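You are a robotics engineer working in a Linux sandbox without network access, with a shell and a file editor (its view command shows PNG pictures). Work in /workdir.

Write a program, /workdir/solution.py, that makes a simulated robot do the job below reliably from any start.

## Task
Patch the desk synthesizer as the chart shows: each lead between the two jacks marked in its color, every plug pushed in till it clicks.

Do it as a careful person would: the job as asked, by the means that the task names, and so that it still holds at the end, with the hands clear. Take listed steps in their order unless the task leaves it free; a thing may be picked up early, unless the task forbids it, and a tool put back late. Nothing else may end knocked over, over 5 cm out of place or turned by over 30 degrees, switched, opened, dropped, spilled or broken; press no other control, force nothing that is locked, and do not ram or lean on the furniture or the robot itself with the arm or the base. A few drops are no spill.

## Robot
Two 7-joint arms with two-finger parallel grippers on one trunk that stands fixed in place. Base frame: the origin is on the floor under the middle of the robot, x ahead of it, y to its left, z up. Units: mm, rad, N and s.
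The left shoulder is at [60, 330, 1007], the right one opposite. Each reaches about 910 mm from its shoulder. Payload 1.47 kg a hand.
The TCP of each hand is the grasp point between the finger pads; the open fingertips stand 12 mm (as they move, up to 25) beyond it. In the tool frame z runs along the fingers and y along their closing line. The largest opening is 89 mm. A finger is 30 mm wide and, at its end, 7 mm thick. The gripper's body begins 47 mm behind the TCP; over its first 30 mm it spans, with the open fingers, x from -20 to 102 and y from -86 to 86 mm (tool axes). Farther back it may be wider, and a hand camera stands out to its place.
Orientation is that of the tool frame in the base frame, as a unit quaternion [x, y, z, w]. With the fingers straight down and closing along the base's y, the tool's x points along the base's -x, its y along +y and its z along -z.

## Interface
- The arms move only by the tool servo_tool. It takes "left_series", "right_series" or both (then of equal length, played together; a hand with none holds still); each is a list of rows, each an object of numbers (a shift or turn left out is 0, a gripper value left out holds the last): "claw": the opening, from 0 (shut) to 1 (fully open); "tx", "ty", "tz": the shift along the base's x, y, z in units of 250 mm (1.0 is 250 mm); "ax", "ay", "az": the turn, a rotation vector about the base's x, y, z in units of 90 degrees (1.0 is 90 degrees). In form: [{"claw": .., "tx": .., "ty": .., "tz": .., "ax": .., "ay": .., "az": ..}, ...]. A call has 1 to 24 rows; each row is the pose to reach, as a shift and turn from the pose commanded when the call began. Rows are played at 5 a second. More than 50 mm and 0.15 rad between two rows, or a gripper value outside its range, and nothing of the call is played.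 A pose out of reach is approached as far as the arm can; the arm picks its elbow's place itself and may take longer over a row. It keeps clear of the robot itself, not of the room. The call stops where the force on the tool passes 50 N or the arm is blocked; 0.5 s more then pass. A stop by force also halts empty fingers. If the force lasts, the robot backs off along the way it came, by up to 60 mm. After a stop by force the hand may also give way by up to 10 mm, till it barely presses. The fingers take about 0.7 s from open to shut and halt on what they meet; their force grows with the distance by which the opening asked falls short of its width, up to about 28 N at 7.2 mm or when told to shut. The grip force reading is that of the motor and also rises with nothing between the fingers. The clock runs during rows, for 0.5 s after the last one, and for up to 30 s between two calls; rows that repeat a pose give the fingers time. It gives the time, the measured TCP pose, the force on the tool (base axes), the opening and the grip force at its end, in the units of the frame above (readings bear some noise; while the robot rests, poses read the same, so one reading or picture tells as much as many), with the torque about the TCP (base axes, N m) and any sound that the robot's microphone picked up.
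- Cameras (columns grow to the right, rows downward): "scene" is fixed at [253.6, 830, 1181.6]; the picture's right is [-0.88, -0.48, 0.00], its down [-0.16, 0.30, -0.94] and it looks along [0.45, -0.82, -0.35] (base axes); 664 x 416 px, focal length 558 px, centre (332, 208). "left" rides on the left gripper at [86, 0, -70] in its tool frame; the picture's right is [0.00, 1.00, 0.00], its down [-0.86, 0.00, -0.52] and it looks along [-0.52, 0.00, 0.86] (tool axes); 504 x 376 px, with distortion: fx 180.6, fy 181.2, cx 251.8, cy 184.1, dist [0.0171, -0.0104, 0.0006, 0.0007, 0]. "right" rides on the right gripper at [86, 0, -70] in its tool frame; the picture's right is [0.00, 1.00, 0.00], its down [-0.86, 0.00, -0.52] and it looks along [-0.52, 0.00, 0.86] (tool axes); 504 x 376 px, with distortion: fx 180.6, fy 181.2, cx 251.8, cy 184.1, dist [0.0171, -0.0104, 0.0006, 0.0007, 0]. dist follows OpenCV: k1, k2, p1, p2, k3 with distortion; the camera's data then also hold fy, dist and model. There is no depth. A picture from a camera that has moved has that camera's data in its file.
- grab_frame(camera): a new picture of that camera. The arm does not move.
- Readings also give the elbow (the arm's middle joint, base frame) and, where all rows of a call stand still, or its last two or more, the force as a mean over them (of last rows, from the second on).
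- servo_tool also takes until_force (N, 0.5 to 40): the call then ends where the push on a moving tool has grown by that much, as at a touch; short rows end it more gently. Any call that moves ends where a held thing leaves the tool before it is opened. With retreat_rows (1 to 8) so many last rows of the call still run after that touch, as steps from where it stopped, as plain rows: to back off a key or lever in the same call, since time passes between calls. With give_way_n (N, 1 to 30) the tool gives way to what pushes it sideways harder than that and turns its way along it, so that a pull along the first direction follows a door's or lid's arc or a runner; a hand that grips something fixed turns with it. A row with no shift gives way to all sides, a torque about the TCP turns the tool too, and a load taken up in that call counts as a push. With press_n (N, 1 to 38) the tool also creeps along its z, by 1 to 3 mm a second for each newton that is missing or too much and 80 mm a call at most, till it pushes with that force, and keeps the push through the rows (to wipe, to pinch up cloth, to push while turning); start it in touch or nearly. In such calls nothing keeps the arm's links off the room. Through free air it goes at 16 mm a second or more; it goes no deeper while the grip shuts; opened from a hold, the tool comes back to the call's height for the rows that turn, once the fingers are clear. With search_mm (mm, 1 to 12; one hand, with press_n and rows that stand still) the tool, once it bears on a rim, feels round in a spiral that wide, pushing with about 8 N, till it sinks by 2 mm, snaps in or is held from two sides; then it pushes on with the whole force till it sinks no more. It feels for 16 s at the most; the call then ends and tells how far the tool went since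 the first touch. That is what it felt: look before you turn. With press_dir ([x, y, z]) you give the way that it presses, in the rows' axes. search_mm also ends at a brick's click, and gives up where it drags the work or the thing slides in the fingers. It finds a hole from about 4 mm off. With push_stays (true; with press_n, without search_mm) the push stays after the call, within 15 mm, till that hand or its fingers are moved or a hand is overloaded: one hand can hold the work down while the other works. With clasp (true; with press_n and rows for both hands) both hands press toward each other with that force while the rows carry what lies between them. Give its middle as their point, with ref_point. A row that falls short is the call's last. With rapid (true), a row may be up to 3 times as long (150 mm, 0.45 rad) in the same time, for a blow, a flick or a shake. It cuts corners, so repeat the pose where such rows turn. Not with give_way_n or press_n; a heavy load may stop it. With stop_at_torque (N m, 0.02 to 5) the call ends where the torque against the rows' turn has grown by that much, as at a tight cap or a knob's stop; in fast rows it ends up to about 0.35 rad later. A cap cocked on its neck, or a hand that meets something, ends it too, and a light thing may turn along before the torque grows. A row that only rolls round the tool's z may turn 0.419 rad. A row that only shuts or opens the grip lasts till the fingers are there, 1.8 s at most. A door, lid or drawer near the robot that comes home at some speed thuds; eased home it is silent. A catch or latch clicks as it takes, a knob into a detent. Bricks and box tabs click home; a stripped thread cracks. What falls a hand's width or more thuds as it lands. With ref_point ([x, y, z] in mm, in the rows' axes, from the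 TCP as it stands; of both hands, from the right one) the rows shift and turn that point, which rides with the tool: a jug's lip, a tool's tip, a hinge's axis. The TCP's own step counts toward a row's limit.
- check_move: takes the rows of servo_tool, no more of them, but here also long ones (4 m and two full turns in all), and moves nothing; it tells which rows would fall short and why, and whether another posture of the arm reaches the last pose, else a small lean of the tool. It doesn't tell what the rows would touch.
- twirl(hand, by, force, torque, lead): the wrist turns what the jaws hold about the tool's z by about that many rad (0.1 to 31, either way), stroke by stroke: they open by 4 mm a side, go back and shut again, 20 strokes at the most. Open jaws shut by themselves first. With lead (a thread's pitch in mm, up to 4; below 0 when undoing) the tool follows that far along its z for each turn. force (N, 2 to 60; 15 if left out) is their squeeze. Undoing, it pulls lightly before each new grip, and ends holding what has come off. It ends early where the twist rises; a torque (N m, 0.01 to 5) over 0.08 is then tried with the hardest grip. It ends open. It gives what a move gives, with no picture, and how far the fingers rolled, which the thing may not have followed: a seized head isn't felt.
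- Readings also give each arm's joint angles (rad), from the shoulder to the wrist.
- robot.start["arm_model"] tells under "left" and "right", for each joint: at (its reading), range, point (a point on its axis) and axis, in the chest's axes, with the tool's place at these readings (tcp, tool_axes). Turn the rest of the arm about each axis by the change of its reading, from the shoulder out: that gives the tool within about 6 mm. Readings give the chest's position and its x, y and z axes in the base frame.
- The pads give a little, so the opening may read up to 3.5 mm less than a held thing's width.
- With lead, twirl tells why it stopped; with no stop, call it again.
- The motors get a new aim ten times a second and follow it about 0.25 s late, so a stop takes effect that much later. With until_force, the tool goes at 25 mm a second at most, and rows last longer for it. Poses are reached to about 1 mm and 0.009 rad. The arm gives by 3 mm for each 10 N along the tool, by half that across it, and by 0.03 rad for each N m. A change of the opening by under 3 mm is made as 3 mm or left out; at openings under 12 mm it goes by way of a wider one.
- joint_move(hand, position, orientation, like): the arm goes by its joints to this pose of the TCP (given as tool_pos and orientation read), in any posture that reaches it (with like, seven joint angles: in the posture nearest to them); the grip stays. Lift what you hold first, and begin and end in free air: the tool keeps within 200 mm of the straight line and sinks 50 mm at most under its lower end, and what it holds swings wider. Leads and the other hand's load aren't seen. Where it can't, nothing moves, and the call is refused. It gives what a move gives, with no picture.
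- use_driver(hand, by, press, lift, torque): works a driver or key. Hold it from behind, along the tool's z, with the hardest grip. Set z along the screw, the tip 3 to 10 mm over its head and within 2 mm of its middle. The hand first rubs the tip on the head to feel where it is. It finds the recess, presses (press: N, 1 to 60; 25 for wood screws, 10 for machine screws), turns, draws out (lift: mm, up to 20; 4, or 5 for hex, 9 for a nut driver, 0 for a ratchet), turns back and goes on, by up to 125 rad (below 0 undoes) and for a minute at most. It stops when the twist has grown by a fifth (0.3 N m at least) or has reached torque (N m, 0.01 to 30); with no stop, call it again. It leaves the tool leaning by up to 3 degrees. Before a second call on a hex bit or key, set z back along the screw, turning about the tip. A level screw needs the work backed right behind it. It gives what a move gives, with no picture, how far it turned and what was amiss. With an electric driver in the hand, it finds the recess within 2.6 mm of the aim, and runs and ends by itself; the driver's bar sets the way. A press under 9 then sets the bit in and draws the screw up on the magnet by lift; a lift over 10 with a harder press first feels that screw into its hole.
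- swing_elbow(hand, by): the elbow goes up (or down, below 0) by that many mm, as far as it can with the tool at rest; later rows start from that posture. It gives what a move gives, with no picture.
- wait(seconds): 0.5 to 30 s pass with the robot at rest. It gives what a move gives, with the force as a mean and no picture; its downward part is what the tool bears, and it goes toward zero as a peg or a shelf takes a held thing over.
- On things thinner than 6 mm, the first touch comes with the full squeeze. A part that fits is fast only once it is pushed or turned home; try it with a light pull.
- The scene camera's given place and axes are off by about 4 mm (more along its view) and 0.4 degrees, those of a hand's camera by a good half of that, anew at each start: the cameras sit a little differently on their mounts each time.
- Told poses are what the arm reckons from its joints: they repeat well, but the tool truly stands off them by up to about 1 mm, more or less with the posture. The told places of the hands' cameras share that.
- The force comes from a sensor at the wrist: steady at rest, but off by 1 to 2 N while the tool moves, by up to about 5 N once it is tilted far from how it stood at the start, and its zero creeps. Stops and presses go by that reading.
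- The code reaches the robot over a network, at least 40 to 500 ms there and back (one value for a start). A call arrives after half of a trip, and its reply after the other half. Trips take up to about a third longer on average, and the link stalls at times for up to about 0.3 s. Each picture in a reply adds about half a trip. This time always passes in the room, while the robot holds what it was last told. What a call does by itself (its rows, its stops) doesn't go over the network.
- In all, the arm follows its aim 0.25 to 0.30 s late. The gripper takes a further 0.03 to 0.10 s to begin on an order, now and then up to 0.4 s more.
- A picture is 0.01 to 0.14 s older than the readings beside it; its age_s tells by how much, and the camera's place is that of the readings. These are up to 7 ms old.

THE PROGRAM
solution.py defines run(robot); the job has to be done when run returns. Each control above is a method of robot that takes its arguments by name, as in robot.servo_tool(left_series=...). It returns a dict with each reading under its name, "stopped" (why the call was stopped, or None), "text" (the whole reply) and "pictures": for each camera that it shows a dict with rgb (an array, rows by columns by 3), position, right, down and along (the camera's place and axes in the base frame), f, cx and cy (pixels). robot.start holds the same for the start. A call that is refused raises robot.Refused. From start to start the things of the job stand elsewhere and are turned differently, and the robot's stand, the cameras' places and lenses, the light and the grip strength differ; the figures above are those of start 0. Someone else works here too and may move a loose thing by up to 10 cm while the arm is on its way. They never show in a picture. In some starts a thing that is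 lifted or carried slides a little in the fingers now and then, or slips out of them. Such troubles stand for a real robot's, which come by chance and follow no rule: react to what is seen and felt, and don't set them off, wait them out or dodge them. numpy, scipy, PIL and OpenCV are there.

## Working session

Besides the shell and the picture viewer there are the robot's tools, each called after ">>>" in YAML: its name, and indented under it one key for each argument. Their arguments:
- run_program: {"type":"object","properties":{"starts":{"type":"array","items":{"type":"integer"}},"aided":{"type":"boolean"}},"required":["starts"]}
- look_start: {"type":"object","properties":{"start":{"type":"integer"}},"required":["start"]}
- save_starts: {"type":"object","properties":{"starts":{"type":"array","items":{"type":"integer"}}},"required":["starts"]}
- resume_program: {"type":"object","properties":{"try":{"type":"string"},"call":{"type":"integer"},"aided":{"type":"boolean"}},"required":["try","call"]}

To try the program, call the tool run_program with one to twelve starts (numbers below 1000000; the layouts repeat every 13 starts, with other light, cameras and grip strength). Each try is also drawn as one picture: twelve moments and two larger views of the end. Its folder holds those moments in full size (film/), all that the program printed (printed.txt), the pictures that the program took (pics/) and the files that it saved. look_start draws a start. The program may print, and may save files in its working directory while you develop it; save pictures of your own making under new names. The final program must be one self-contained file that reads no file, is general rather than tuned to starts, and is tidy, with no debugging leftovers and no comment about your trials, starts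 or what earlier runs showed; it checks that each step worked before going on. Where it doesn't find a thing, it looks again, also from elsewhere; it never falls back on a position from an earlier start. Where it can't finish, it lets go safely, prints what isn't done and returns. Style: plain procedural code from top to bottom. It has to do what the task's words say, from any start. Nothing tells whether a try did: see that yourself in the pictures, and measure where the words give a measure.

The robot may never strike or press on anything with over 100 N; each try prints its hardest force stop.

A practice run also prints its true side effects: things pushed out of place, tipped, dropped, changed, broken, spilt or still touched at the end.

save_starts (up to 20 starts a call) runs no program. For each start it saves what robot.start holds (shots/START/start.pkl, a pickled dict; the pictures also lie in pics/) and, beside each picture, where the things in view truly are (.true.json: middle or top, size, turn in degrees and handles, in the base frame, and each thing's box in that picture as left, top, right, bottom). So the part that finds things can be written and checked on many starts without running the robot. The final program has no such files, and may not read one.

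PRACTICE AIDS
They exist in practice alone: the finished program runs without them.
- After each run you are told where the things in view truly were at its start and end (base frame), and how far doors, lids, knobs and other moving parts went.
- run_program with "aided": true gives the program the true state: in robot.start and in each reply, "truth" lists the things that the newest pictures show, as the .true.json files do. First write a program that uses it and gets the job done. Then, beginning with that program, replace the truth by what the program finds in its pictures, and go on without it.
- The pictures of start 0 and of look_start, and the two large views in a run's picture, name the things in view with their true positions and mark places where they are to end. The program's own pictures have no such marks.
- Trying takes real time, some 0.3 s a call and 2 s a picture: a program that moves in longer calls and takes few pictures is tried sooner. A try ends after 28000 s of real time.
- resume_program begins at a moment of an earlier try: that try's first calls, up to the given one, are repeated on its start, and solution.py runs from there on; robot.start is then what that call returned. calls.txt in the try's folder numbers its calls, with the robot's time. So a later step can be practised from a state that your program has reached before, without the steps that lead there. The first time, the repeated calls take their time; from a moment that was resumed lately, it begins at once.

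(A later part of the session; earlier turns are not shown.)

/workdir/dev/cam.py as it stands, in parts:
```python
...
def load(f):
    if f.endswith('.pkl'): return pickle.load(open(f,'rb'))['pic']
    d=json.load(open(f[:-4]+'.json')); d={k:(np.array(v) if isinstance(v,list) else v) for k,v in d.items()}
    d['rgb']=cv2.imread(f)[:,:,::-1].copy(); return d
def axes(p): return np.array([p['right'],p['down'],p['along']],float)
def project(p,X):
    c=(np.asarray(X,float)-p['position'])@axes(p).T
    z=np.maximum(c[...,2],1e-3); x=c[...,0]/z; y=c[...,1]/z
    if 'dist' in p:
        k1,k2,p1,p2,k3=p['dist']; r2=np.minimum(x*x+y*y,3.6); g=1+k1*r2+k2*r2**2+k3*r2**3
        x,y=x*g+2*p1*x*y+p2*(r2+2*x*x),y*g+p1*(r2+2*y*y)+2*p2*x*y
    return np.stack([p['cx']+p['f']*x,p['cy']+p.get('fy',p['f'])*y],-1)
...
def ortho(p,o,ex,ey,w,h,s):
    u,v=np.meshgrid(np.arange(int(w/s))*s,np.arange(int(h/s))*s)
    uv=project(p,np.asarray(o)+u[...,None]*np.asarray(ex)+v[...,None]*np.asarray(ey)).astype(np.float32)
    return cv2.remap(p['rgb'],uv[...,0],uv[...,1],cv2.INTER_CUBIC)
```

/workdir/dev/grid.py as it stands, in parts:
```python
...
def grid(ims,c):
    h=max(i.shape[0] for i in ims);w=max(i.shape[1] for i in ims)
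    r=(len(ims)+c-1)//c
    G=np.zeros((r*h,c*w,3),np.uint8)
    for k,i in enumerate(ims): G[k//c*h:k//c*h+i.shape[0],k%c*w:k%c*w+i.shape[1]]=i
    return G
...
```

```bash
cd /workdir; tail -3 runs/009_start0/calls.txt; D=$(ls -d runs/*/ | tail -1); echo $D; cut -c1-900 $D/log.txt | sed 's/ q \[.*\] stop/ stop/'
```

```text
67 66.8 s grab_frame
68 68.1 s servo_tool
69 68.2 s grab_frame
runs/010_start0/
[679.8, -42.1, 826.7] [1.2, 0.0, 1.2] [0.746, -0.098, 0.653, 0.085] [([702.0, -49.0, 819.0], 2, [793.0, 845.0])]
[679.4, -42.3, 825.5] [-0.9, 1.5, 4.4] [0.746, -0.098, 0.654, 0.085] [([702.0, -49.0, 818.0], 2, [792.0, 844.0])]
[679.4, -42.3, 825.0] [-1.9, 2.0, 6.3] [0.745, -0.097, 0.654, 0.086] [([702.0, -49.0, 817.0], 2, [792.0, 843.0])]
[679.5, -42.3, 824.5] [-2.8, 2.3, 7.6] [0.745, -0.097, 0.655, 0.086] [([702.0, -49.0, 817.0], 2, [791.0, 843.0])]
[679.4, -42.1, 821.3] [-2.3, 2.1, 6.8] [0.745, -0.098, 0.654, 0.086] [([702.0, -49.0, 814.0], 2, [788.0, 840.0])]
[679.3, -42.1, 821.2] [-3.8, 3.1, 9.4] [0.744, -0.097, 0.655, 0.085] [([702.0, -49.0, 814.0], 2, [788.0, 840.0])]
[679.2, -42.1, 820.8] [-5.1, 3.8, 11.5] [0.743, -0.096, 0.656, 0.085] [([702.0, -49.0, 813.0], 2, [788.0, 839.0])]
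[679.2, -42.2, 820.6] [-5.9, 4.4, 12.8] [0.743, -0.096, 0.657, 0.086] [([702.0, -49.0, 813.0], 3, [787.0, 839.0])]
[679.2, -42.2, 820.2] [-7.5, 5.2, 15.1] [0.742, -0.096, 0.658, 0.086] [([701.0, -49.0, 813.0], 3, [787.0, 839.0])]
[679.3, -42.2, 820.0] [-8.7, 5.9, 17.7] [0.741, -0.096, 0.659, 0.086] [([702.0, -49.0, 812.0], 3, [787.0, 838.0])]
[679.3, -42.3, 819.6] [-9.7, 6.4, 19.1] [0.741, -0.095, 0.66, 0.086] [([702.0, -49.0, 812.0], 3, [786.0, 838.0])]
[680.0, -42.3, 814.9] [-7.2, 5.3, 16.4] [0.741, -0.096, 0.659, 0.086] [([702.0, -49.0, 808.0], 2, [782.0, 833.0])]
     >> ['heard: snap'] ['stopped', 'text', 'time', 'heard', 'truth', 'pictures']
[680.0, -42.3, 814.9] [-6.3, 4.9, 17.6] [0.741, -0.096, 0.659, 0.086] [([702.0, -49.0, 808.0], 2, [782.0, 833.0])]
[680.0, -42.3, 814.8] [-7.9, 5.9, 20.2] [0.739, -0.095, 0.661, 0.086] [([702.0, -49.0, 808.0], 2, [782.0, 833.0])]
[680.1, -42.3, 814.6] [-9.2, 6.6, 22.4] [0.738, -0.095, 0.663, 0.086] [([702.0, -49.0, 808.0], 2, [782.0, 833.0])]
[680.6, -42.5, 814.0] [-10.0, 7.1, 23.9] [0.736, -0.094, 0.664, 0.087] [([702.0, -49.0, 808.0], 0, [782.0, 833.0])]
[680.9, -42.6, 813.7] [-11.8, 8.1, 25.5] [0.735, -0.094, 0.666, 0.087] [([703.0, -49.0, 807.0], 0, [782.0, 833.0])]
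[680.9, -42.6, 813.5] [-11.8, 7.6, 27.3] [0.734, -0.094, 0.667, 0.087] [([703.0, -49.0, 807.0], 0, [782.0, 833.0])]
[681.1, -42.7, 813.4] [-13.4, 8.4, 29.7] [0.732, -0.093, 0.669, 0.087] [([703.0, -49.0, 808.0], 0, [782.0, 833.0])]
[681.3, -42.8, 812.9] [-13.3, 9.1, 31.6] [0.73, -0.093, 0.671, 0.087] [([703.0, -49.0, 808.0], 0, [782.0, 833.0])]
[{'name': 'desk synthesizer', 'centre': [710.0, -50.0, 769.0], 'size': [378.0, 174.0, 58.0], 'yaw': -100.0, 'tilt': 0, 'foot_top_z': [740.0, 798.0]}, {'name': 'envelope knob', 'centre': [750.0, -57.0, 806.0], 'handles': [[750.0, -57.0, 808.0]], 'moves': 'turns', 'axis': [0.0, 0.0, -1.0], 'pivot': [750.0, -57.0, 798.0], 'now': 0.0, 'shut_open': [0.0, 270.0]}]
```

```bash
cd /workdir; cat > dev/t_syn.py <<'EOF'
import sys; sys.path.insert(0,'dev')
from cam import *; from grid import grid
import time
def panel_template(s):
    u,v=np.meshgrid(np.arange(-200,201,s),np.arange(-200,201,s)); return u,v
def find(p,z=795,s=4.):
    x0,y0,w,h=1100,600,1200,750
    im=ortho(p,[x0,y0,z],[0,-1,0],[-1,0,0],w,h,s/2).astype(np.float32)+8
    im=cv2.resize(im,None,fx=.5,fy=.5,interpolation=cv2.INTER_AREA)
    blue=np.clip(np.log(im[...,2]/im[...,0]),-0.6,0.6); lum=np.log(im.mean(2)); dark=lum-cv2.GaussianBlur(lum,(0,0),20/s)
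    best=(-9,)
    a,b=np.meshgrid(np.arange(-200,201,s),np.arange(-200,201,s))
    for yaw in range(-60,61,3):
        c,n=np.cos(np.radians(yaw)),np.sin(np.radians(yaw))
        u=a*c-b*n; v=-(b*c+a*n)
        ins=(abs(u)<170)&(abs(v)<80); mod=np.round(u/68)
        t1=np.where(ins,np.where(mod%2==1,0.6,-0.4),0).astype(np.float32); t1[ins]-=t1[ins].mean()
        t2=(ins&(np.hypot(u-68*mod,v-42)<10)).astype(np.float32)
        sc=cv2.filter2D(blue,-1,t1/np.abs(t1).sum())*6-cv2.filter2D(dark,-1,t2/t2.sum())
        j,i=np.unravel_index(sc.argmax(),sc.shape)
        if sc[j,i]>best[0]: best=(float(sc[j,i]),x0-j*s-s/4,y0-i*s-s/4,yaw)
    return best
if __name__=='__main__':
  ims=[]
  for st in range(13):
    t=time.time(); b=find(load(f'sv/{st}/left3.pkl')); print(st,b,find(load(f'sv/{st}/right2.pkl')),round(time.time()-t,1))
    _,x,y,yaw=b; f=np.array([np.cos(np.radians(yaw)),np.sin(np.radians(yaw)),0]); e=np.array([f[1],-f[0],0])
    if st%2==0:
      for v in('left3','right5'):
        ims.append(ortho(load(f'sv/{st}/{v}.pkl'),np.array([x,y,796])-e*190+f*10,e,-f,380,100,0.5)[:,:,::-1])
  cv2.imwrite('v/a.png',grid(ims,2))
EOF
python3 dev/t_syn.py
```

```text
0 (1.3331401348114014, np.float64(707.0), np.float64(-45.0), -9) (1.2720075845718384, np.float64(711.0), np.float64(-49.0), -9) 0.7
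1 (1.3035273551940918, np.float64(719.0), np.float64(55.0), 6) (1.1124939918518066, np.float64(927.0), np.float64(-89.0), -12) 0.7
2 (1.460719347000122, np.float64(683.0), np.float64(-113.0), 0) (1.2626166343688965, np.float64(683.0), np.float64(-113.0), -3) 0.7
3 (1.2186565399169922, np.float64(679.0), np.float64(51.0), -3) (1.1686842441558838, np.float64(935.0), np.float64(-41.0), -12) 0.7
4 (1.490121603012085, np.float64(687.0), np.float64(-49.0), 0) (1.3130133152008057, np.float64(683.0), np.float64(-49.0), 0) 0.7
5 (1.4260764122009277, np.float64(731.0), np.float64(-101.0), -9) (1.3623392581939697, np.float64(731.0), np.float64(-97.0), -9) 0.7
6 (1.2905049324035645, np.float64(703.0), np.float64(3.0), -12) (1.2742202281951904, np.float64(703.0), np.float64(-5.0), -12) 0.7
7 (1.353212833404541, np.float64(691.0), np.float64(3.0), 3) (1.2785866260528564, np.float64(687.0), np.float64(7.0), 0) 0.7
8 (1.3381109237670898, np.float64(667.0), np.float64(-101.0), -9) (1.218515157699585, np.float64(667.0), np.float64(-101.0), -9) 0.7
9 (1.379400610923767, np.float64(699.0), np.float64(-61.0), 0) (1.226440668106079, np.float64(699.0), np.float64(-57.0), 0) 0.7
10 (1.2787039279937744, np.float64(663.0), np.float64(7.0), -3) (1.151625633239746, np.float64(911.0), np.float64(-185.0), -9) 0.7
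11 (1.4066970348358154, np.float64(663.0), np.float64(-105.0), 3) (1.2285435199737549, np.float64(663.0), np.float64(-105.0), 3) 0.7
12 (1.5821179151535034, np.float64(719.0), np.float64(-93.0), 0) (1.5253634452819824, np.float64(719.0), np.float64(-93.0), 0) 0.7
```

View /workdir/v/a.png

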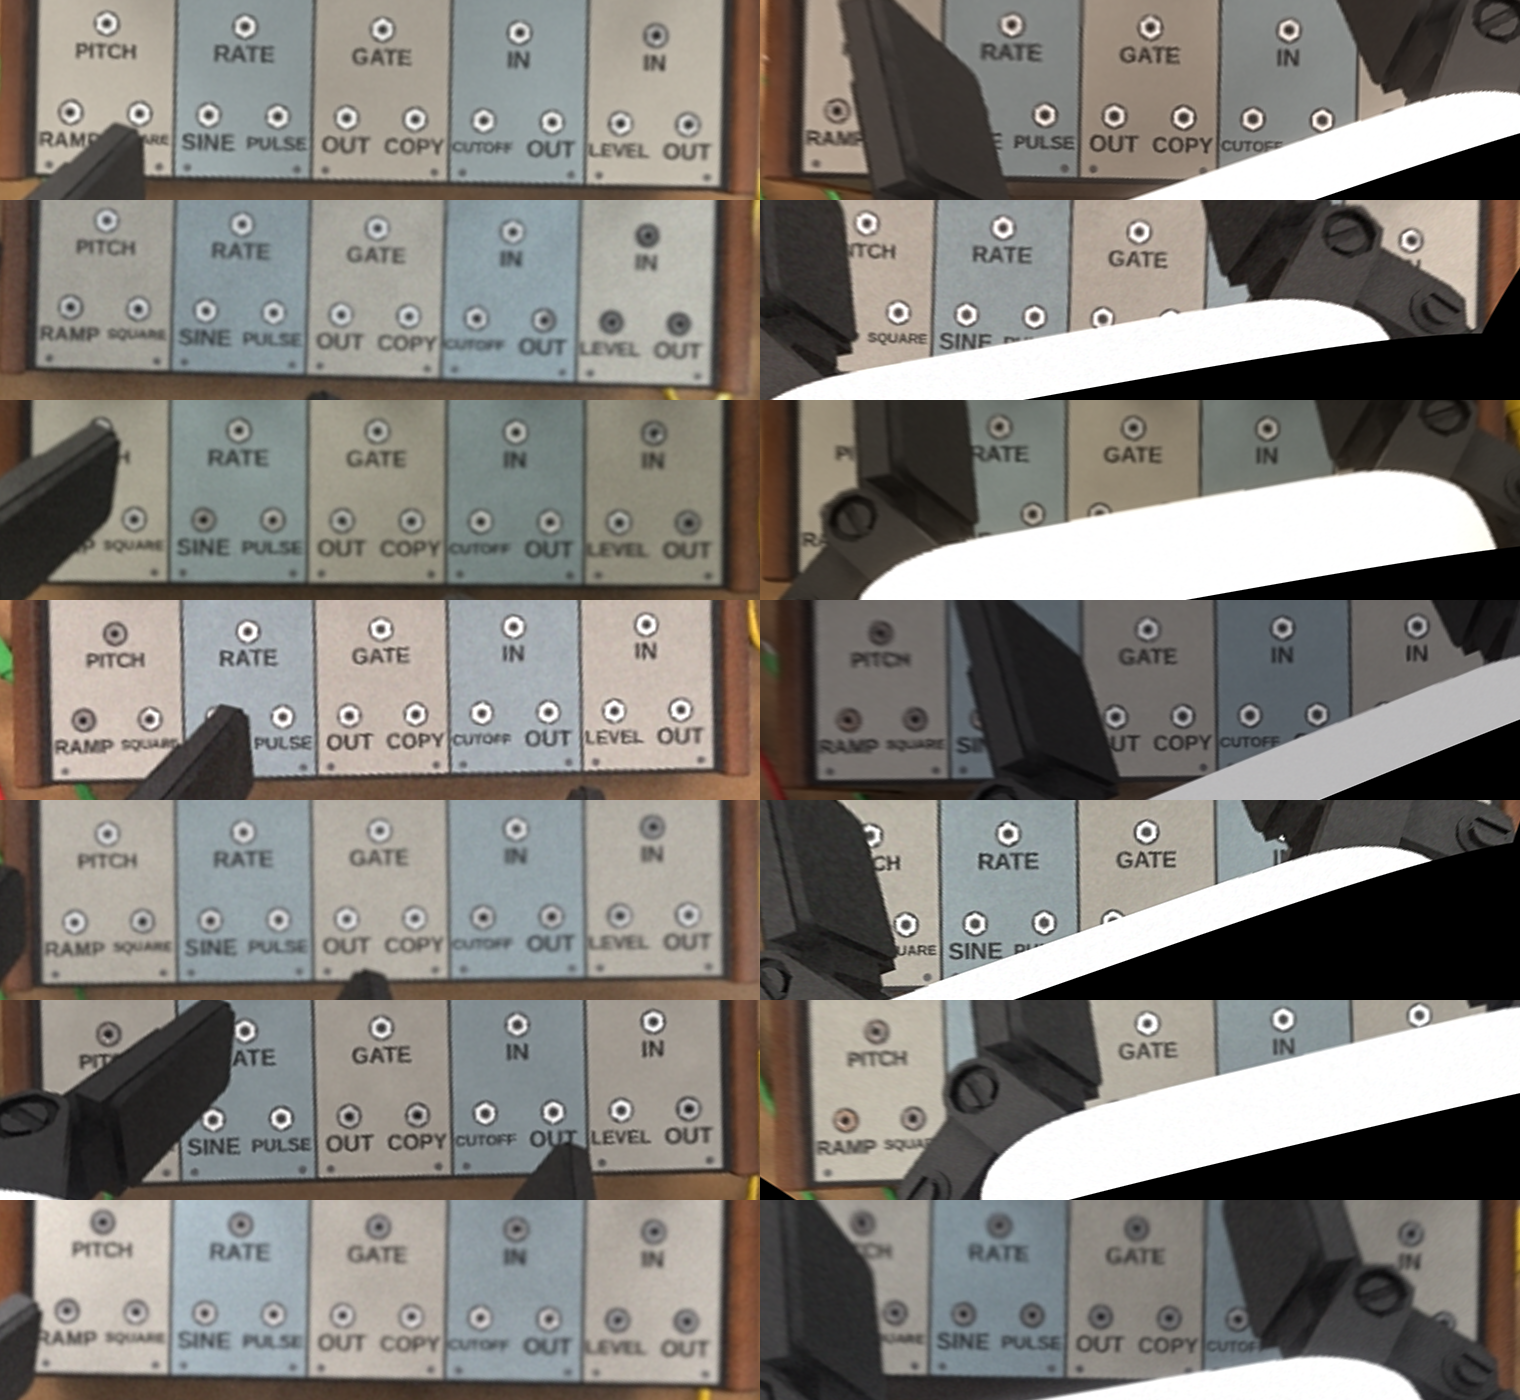

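```bash
cd /workdir; cat > dev/t_ba.py <<'EOF'
import sys; sys.path.insert(0,'dev')
from cam import *; from t_syn import find
from scipy.optimize import least_squares
from scipy.spatial.transform import Rotation as Rot
np.set_printoptions(precision=2,suppress=True,linewidth=200)
J=np.array([(68*m+du,v,0) for m in range(-2,3) for du,v in((0,-9),(-17,-53),(17,-53))],float)
SC=np.array([(68*m+du,v,-2) for m in range(-2,3) for du in(-26,26) for v in(-78,78)],float)
PAT=np.vstack([J,SC])
def world(s,P):
    f=np.array([np.cos(s[3]),np.sin(s[3]),0]); e=np.array([f[1],-f[0],0]); return s[:3]+P[:,:1]*e+P[:,1:2]*f+P[:,2:]*[0,0,1]
def spotmap(g,s):
    b=cv2.GaussianBlur(g,(0,0),0.7/s); ring=None
    for a in np.arange(12)*np.pi/6:
        w=cv2.warpAffine(b,np.float32([[1,0,3.3/s*np.cos(a)],[0,1,3.3/s*np.sin(a)]]),b.shape[::-1],borderMode=cv2.BORDER_REPLICATE)
        ring=w if ring is None else np.minimum(ring,w)
    return ring-b,b
def spot(p,X,win):
    s=0.25; r=win+5
    uv=project(p,X)
    if not(8<uv[0]<495 and 8<uv[1]<335): return None
    g=np.log(ortho(p,X+[r,r,0],[0,-1,0],[-1,0,0],2*r,2*r,s).astype(np.float32).mean(2)+15)
    m,b=spotmap(g,s); k=int(5/s); w=m[k:-k,k:-k]; j,i=np.unravel_index(w.argmax(),w.shape)
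    if w[j,i]<0.15: return None
    y,x=np.mgrid[:m.shape[0],:m.shape[1]]; near=np.hypot(y-j-k,x-i-k)<2.2/s
    lin=np.exp(b); wt=np.clip((lin[j+k,i+k]+0.7*(lin[j+k,i+k]*np.exp(w[j,i])-lin[j+k,i+k]))-lin,0,None)*near
    return project(p,X+[r-s*(wt*y).sum()/wt.sum(),r-s*(wt*x).sum()/wt.sum(),0])
def cal(p,c):
    q=dict(p); A=axes(p); q['position']=p['position']+c[:3]@A; A=Rot.from_rotvec(c[3:]).as_matrix()@A
    q['right'],q['down'],q['along']=A; return q
D=[]
for st in range(13):
    ps={(h,k):load(f'sv/{st}/{h}{k}.pkl') for h in('left','right') for k in(1,2,3,4,5)}
    _,x,y,yaw=find(ps['left',3]); s=np.array([x,y,796,np.radians(yaw)]); c={'left':np.zeros(6),'right':np.zeros(6)}
    for it,(win,keys) in enumerate(((9,[('left',3)]),(4,list(ps)),(2,list(ps)))):
        obs=[(key,i,uv) for key in keys for i,X in enumerate(world(s,PAT)) if (it or i<15) for uv in[spot(cal(ps[key],c[key[0]]),X,win)] if uv is not None]
        def res(v):
            W=world(v[:4],PAT); cc={'left':v[4:10],'right':v[10:]}; q={k:cal(ps[k],cc[k[0]]) for k in keys}
            return np.r_[np.concatenate([project(q[k],W[i])-uv for k,i,uv in obs])/0.5,v[4:]/np.tile([2,2,2,.004,.004,.004],2)]
        v=least_squares(res,np.r_[s,c['left'],c['right']],loss='cauchy',x_scale=np.r_[1,1,1,.01,np.tile([1,1,1,.005,.005,.005],2)]).x
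        s=v[:4]; c={'left':v[4:10],'right':v[10:]}
    r=res(v)[:-12].reshape(-1,2)*0.5
    print(st,len(obs),'med',np.median(np.hypot(*r.T)).round(2),s[:3],np.degrees(s[3]).round(2),v[4:7],np.degrees(v[7:10]),v[10:13],np.degrees(v[13:]))
    D.append((s,[(cal(ps[k],c[k[0]]),i,uv) for (k,i,uv),e in zip(obs,r) if np.hypot(*e)<2.5]))
for i in range(len(PAT)):
    o=[(s,p,uv) for s,ob in D for p,j,uv in ob if j==i]
    if len(o)>10:
        x=least_squares(lambda P:np.concatenate([project(p,world(s,P[None])[0])-uv for s,p,uv in o]),PAT[i],loss='cauchy',f_scale=0.5).x
        print(i,len(o),PAT[i],x,end=' | ' if i%2==0 else '\n')
EOF
python3 dev/t_ba.py
```

```text
0 152 med 0.57 [711.4  -50.46 796.37] -10.06 [ 2.1  -0.53  2.83] [-0.48 -0.25  0.12] [-0.16  1.33  4.  ] [ 0.04  0.04 -0.06]
1 142 med 0.32 [721.64  52.41 797.16] 6.17 [ 0.21 -1.97  3.97] [-0.02 -0.04  0.09] [ 1.67 -0.19  3.58] [ 0.31 -0.09 -0.17]
2 112 med 0.33 [ 687.59 -113.39  796.73] -1.62 [ 1.28  0.15 -1.1 ] [-0.09 -0.02 -0.04] [ 0.45 -1.03  1.19] [0.1  0.03 0.17]
3 130 med 0.55 [680.42  52.56 796.75] -3.7 [ 1.66  1.4  -1.64] [ 0.31  0.15 -0.47] [1.23 0.13 2.33] [ 0.11  0.03 -0.05]
4 110 med 0.25 [687.35 -47.36 796.73] -0.24 [1.62 2.73 3.09] [-0.08  0.03  0.06] [ 1.25  1.26 -7.22] [0.08 0.14 0.07]
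5 150 med 0.37 [736.87 -97.58 796.93] -8.95 [-3.36  0.62  2.68] [-0.11  0.14  0.11] [ 1.37  0.53 -2.31] [-0.18 -0.03 -0.18]
6 152 med 0.68 [706.6   -0.53 796.28] -11.08 [ 2.52 -0.01 -5.06] [ 0.07 -0.16 -0.13] [ 0.34 -0.61 -2.28] [-0.12  0.33  0.09]
7 145 med 0.37 [694.97   4.85 796.67] 1.99 [-1.33 -0.29  1.18] [-0.09  0.2  -0.15] [ 0.27 -1.9   0.83] [-0.11 -0.08 -0.06]
8 114 med 0.29 [ 671.36 -102.23  796.85] -8.07 [ 0.89 -1.2  -0.45] [0.14 0.02 0.23] [-0.89 -0.14  4.92] [0.17 0.1  0.  ]
9 80 med 0.39 [701.99 -60.06 802.85] -0.13 [0.99 0.82 0.3 ] [ 0.   -0.01 -0.19] [ 0.41 -1.02  2.58] [ 0.02 -0.12 -0.18]
10 108 med 0.3 [667.1    5.   796.46] -1.48 [ 1.22 -0.16  0.05] [ 0.15 -0.21  0.2 ] [-1.55  1.3  -2.22] [ 0.06  0.03 -0.2 ]
11 94 med 0.2 [ 665.24 -104.37  796.61] 3.27 [ 0.71  1.66 -2.53] [-0.09 -0.03 -0.08] [ 0.45  1.85 -1.83] [-0.07  0.06 -0.13]
12 138 med 0.38 [721.21 -92.64 796.82] -1.17 [1.31 1.54 2.42] [ 0.08 -0.22 -0.19] [ 1.42  1.6  -0.42] [ 0.07 -0.04 -0.13]
0 79 [-136.   -9.    0.] [-135.91   -8.89   -0.09] | 1 66 [-153.  -53.    0.] [-152.92  -52.86   -0.05]
2 73 [-119.  -53.    0.] [-118.93  -52.87   -0.02] | 3 83 [-68.  -9.   0.] [-67.98  -8.93  -0.08]
4 64 [-85. -53.   0.] [-84.95 -52.9   -0.  ] | 5 64 [-51. -53.   0.] [-50.94 -52.9   -0.04]
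6 81 [ 0. -9.  0.] [ 0.01 -8.95 -0.06] | 7 68 [-17. -53.   0.] [-16.96 -52.93  -0.07]
8 66 [ 17. -53.   0.] [ 17.01 -52.94  -0.08] | 9 81 [68. -9.  0.] [67.98 -8.91 -0.14]
10 63 [ 51. -53.   0.] [ 50.99 -52.92  -0.14] | 11 63 [ 85. -53.   0.] [ 85.   -52.92  -0.15]
12 78 [136.  -9.   0.] [135.99  -8.87  -0.22] | 13 61 [119. -53.   0.] [118.99 -52.91  -0.18]
14 57 [153. -53.   0.] [153.05 -52.91  -0.23] | 15 49 [-162.  -78.   -2.] [-162.98  -78.84   -0.6 ]
17 51 [-110.  -78.   -2.] [-108.9   -78.83   -0.34]
18 12 [-110.   78.   -2.] [-108.96   77.94   -0.83] | 19 48 [-94. -78.  -2.] [-94.94 -78.84  -0.53]
21 48 [-42. -78.  -2.] [-40.97 -78.84  -0.52]
23 53 [-26. -78.  -2.] [-26.93 -78.85  -0.55]
24 12 [-26.  78.  -2.] [-26.97  77.87  -0.95] | 25 53 [ 26. -78.  -2.] [ 27.   -78.89  -0.55]
26 16 [26. 78. -2.] [27.08 77.96 -1.05] | 27 48 [ 42. -78.  -2.] [ 41.02 -78.93  -0.7 ]
29 37 [ 94. -78.  -2.] [ 95.02 -78.89  -0.74]
31 43 [110. -78.  -2.] [109.03 -78.87  -0.63]
32 17 [110.  78.  -2.] [108.97  77.76  -0.89] | 33 29 [162. -78.  -2.] [162.94 -78.82  -0.74]
```

```bash
cd /workdir; cat > dev/truth.py <<'EOF'
import json,glob,re,numpy as np
def plugs(st):
    T={}
    for f in glob.glob(f'/workdir/shots/{st}/pics/*.true.json'):
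        for t in json.load(open(f))['things']:
            if t['name'].endswith('plug'): T[tuple(t['centre'])]=(t['name'].split()[0],np.array(t['centre']),t['yaw'])
    return list(T.values())
EOF
python3 - <<'EOF'
import sys; sys.path.insert(0,'dev')
from cam import *; from truth import plugs; from grid import grid
rows=[]; data={}
for st in range(13):
    for name,c,yaw in plugs(st):
        h='left' if c[1]>0 else 'right'
        for k in(0,1):
            p=load(f'sv/{st}/{h}{k}.pkl'); uv=project(p,c)
            if not(10<uv[0]<490 and 10<uv[1]<200): continue
            o=ortho(p,c+[8,8,0],[0,-1,0],[-1,0,0],16,16,1).reshape(-1,3).astype(float)
            w=np.median(ortho(p,c+[40,40,0],[0,-1,0],[-1,0,0],80,80,2).reshape(-1,3),0)
            d=np.linalg.norm(o-w,axis=1); col=np.median(o[d>np.percentile(d,70)],0)
            data.setdefault(name,[]).append(col); data.setdefault('wood',[]).append(w)
im=np.full((900,900,3),255,np.uint8)
for n,v in data.items():
    v=np.array(v); hsv=cv2.cvtColor(v[None].astype(np.float32)/255,cv2.COLOR_RGB2HSV)[0]; H=(hsv[:,0]+30)%360-30
    print(n,len(v),'H',np.percentile(H,[0,10,50,90,100]).round(),'S',np.percentile(hsv[:,1],[0,10,50,90,100]).round(2),'V',np.percentile(hsv[:,2],[0,10,50,90,100]).round(2))
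    L=np.log(v+10); a=L[:,0]-L[:,1]; b=L[:,1]-L[:,2]
    for x,y,c in zip(a,b,v): cv2.circle(im,(int(350+x*250),int(550-y*300)),4,tuple(map(int,c[::-1])),-1)
cv2.line(im,(350,0),(350,900),0);cv2.line(im,(0,550),(900,550),0)
ims=[cv2.resize(load(f'sv/{st}/{h}1.pkl')['rgb'][:300,:,::-1],None,fx=1,fy=1) for st,h in((5,'left'),(9,'left'),(4,'left'),(6,'right'),(11,'right'),(9,'right'))]
cv2.imwrite('v/a.png',np.hstack([im,grid(ims,2)]))
EOF
```

```text
red 41 H [-3. -2.  0.  1.  3.] S [0.67 0.69 0.72 0.77 0.78] V [0.49 0.52 0.77 0.98 0.99]
wood 216 H [21. 25. 28. 33. 43.] S [0.31 0.4  0.48 0.52 0.57] V [0.35 0.41 0.53 0.71 0.9 ]
blue 46 H [215. 215. 218. 220. 229.] S [0.57 0.61 0.64 0.68 0.7 ] V [0.51 0.56 0.72 0.88 0.99]
green 49 H [ 97. 108. 118. 125. 127.] S [0.45 0.46 0.5  0.54 0.56] V [0.32 0.46 0.57 0.82 0.89]
yellow 41 H [44. 46. 49. 58. 60.] S [0.25 0.54 0.74 0.81 0.86] V [0.75 0.82 0.93 1.   1.  ]
orange 35 H [21. 22. 23. 32. 40.] S [0.37 0.66 0.75 0.82 0.83] V [0.65 0.75 0.95 1.   1.  ]
purple 4 H [277. 278. 279. 279. 279.] S [0.52 0.53 0.53 0.55 0.55] V [0.53 0.54 0.73 0.9  0.91]
```

View /workdir/v/a.png

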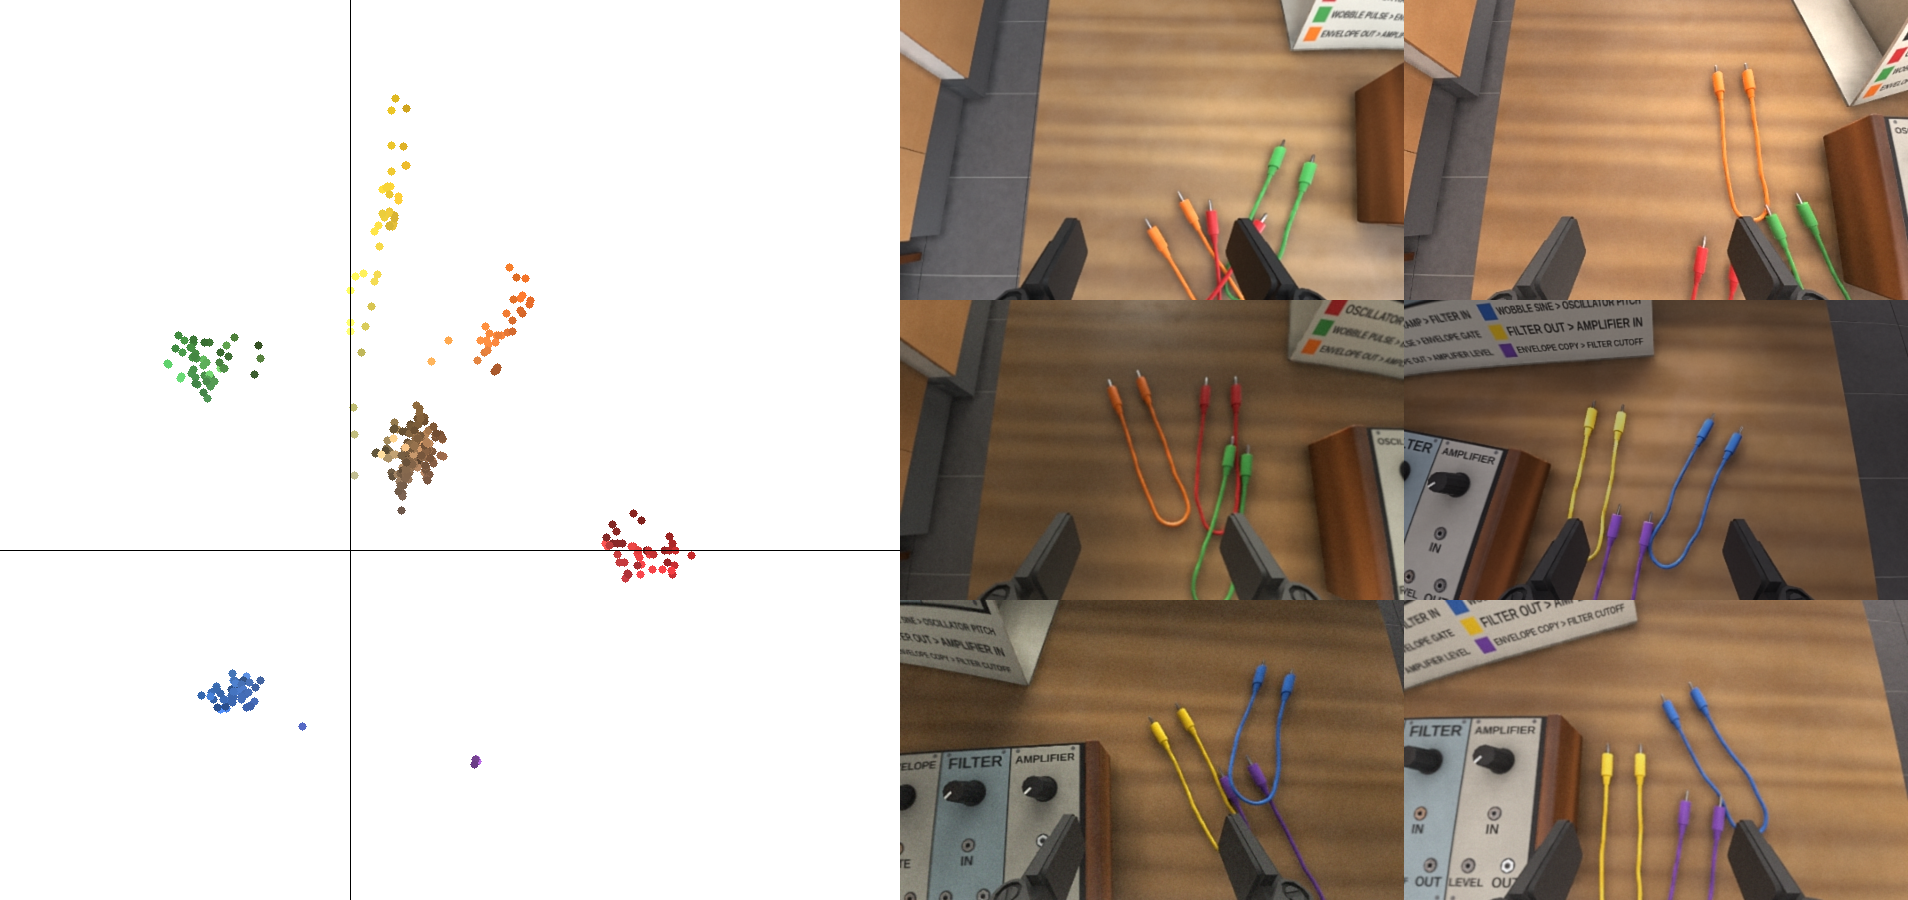

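```bash
cd /workdir; ls; ls dev; cat dev/base.py; cat dev/cam.py
```

```text
dev
pics
runs
shots
solution.py
start0
sv
v
base.py
cam.py
grid.py
k1.py
kin.py
m1.py
pk.py
t_ba.py
t_syn.py
truth.py
import time, pickle
import numpy as np, cv2
from scipy.spatial.transform import Rotation as Rot

def unit(v):
    v=np.asarray(v,float); return v/np.linalg.norm(v)
def frame(z,x):
    z=unit(z); x=np.asarray(x,float); x=unit(x-z*(x@z)); return np.column_stack([x,np.cross(z,x),z])
def tilted(az,tilt,cam_up=True):
    az=np.radians(az); t=np.radians(tilt); h=np.array([np.cos(az),np.sin(az),0])
    z=h*np.sin(t)+np.array([0,0,-np.cos(t)]); x=h*np.cos(t)+np.array([0,0,np.sin(t)])
    return frame(z,x if cam_up else -x)
class S: pass
def init(robot):
    S.robot=robot; S.r=robot.start; S.cmd={}; S.n=0
    for h in('left','right'): S.cmd[h]=pose(h)
def pose(h):
    return np.array(S.r[h+'_tool_pos'],float),Rot.from_quat(S.r[h+'_orientation']).as_matrix()
def show(h,tag=''):
    r=S.r
    LOG(tag,'t',r['time'],h,r[h+'_tool_pos'],'F',r[h+'_contact_force'],'M',r[h+'_moment'],'open',r[h+'_opening'],r[h+'_gripper_force'],'q',r[h+'_joint angles'],'stop',r['stopped'])
def rows_to(p0,R0,p,R,step=45,rstep=0.14,n=None):
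    d=np.asarray(p,float)-p0; w=Rot.from_matrix(R@R0.T).as_rotvec()
    n=n or max(1,int(np.ceil(max(np.linalg.norm(d)/step,np.linalg.norm(w)/rstep))))
    return [dict(zip(('tx','ty','tz','ax','ay','az'),map(float,np.r_[d*k/n/250,w*k/n/(np.pi/2)]))) for k in range(1,n+1)]
def move(h,p,R=None,claw=None,step=45,rstep=0.14,**kw):
    p0,R0=pose(h); R=R0 if R is None else R
    rows=rows_to(p0,R0,p,R,step,rstep)
    if len(rows)>24:
        k=24/len(rows)*0.9
        move(h,p0+(np.asarray(p)-p0)*k,Rot.from_rotvec(Rot.from_matrix(R@R0.T).as_rotvec()*k).as_matrix()@R0,claw,step,rstep,**kw)
        return move(h,p,R,claw,step,rstep,**kw)
    if claw is not None:
        for r in rows: r['claw']=claw
    S.r=S.robot.servo_tool(**{h+'_series':rows},**kw); return S.r
def grip(h,claw):
    S.r=S.robot.servo_tool(**{h+'_series':[{'claw':claw}]}); return S.r
def jmove(h,p,R,like=None):
    kw={} if like is None else {'like':list(map(float,like))}
    S.r=S.robot.joint_move(hand=h,position=list(map(float,p)),orientation=list(map(float,Rot.from_matrix(R).as_quat())),**kw); return S.r
def snap(c,tag=None):
    r=S.robot.grab_frame(camera=c); p=r['pictures'][c]
    if tag:
        pickle.dump(dict(pic=p,r={k:v for k,v in S.r.items() if k not in('pictures','arm_model')},truth=r.get('truth')),open(f'{tag}.pkl','wb'))
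    return p
def LOG(*a):
    with open('log.txt','a') as f: print(*a,file=f)
def snd():
    t=S.r['text']; 
    ex=[l for l in t.split('\n') if not l.startswith(('left_','right_','chest','time','left joints','right joints'))]
    if ex: LOG('     >>',ex,[k for k in S.r if not k.startswith(('left','right','chest'))])
import numpy as np, cv2, pickle, json
def load(f):
    if f.endswith('.pkl'): return pickle.load(open(f,'rb'))['pic']
    d=json.load(open(f[:-4]+'.json')); d={k:(np.array(v) if isinstance(v,list) else v) for k,v in d.items()}
    d['rgb']=cv2.imread(f)[:,:,::-1].copy(); return d
def axes(p): return np.array([p['right'],p['down'],p['along']],float)
def project(p,X):
    c=(np.asarray(X,float)-p['position'])@axes(p).T
    z=np.maximum(c[...,2],1e-3); x=c[...,0]/z; y=c[...,1]/z
    if 'dist' in p:
        k1,k2,p1,p2,k3=p['dist']; r2=np.minimum(x*x+y*y,3.6); g=1+k1*r2+k2*r2**2+k3*r2**3
        x,y=x*g+2*p1*x*y+p2*(r2+2*x*x),y*g+p1*(r2+2*y*y)+2*p2*x*y
    return np.stack([p['cx']+p['f']*x,p['cy']+p.get('fy',p['f'])*y],-1)
def ray(p,uv):
    uv=np.asarray(uv,float); x0=(uv[...,0]-p['cx'])/p['f']; y0=(uv[...,1]-p['cy'])/p.get('fy',p['f']); x,y=x0,y0
    if 'dist' in p:
        k1,k2,p1,p2,k3=p['dist']
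        for _ in range(8):
            r2=x*x+y*y; g=1+k1*r2+k2*r2**2+k3*r2**3
            x,y=(x0-2*p1*x*y-p2*(r2+2*x*x))/g,(y0-p1*(r2+2*y*y)-2*p2*x*y)/g
    d=np.stack([x,y,np.ones_like(x)],-1)@axes(p); return d/np.linalg.norm(d,axis=-1,keepdims=True)
def onz(p,uv,z):
    d=ray(p,uv); return p['position']+d*((z-p['position'][2])/d[...,2])[...,None]
def tri(ps,uvs):
    A=np.zeros((3,3));b=np.zeros(3)
    for p,uv in zip(ps,uvs):
        d=ray(p,uv);M=np.eye(3)-np.outer(d,d);A+=M;b+=M@p['position']
    return np.linalg.solve(A,b)
def ortho(p,o,ex,ey,w,h,s):
    u,v=np.meshgrid(np.arange(int(w/s))*s,np.arange(int(h/s))*s)
    uv=project(p,np.asarray(o)+u[...,None]*np.asarray(ex)+v[...,None]*np.asarray(ey)).astype(np.float32)
    return cv2.remap(p['rgb'],uv[...,0],uv[...,1],cv2.INTER_CUBIC)
```

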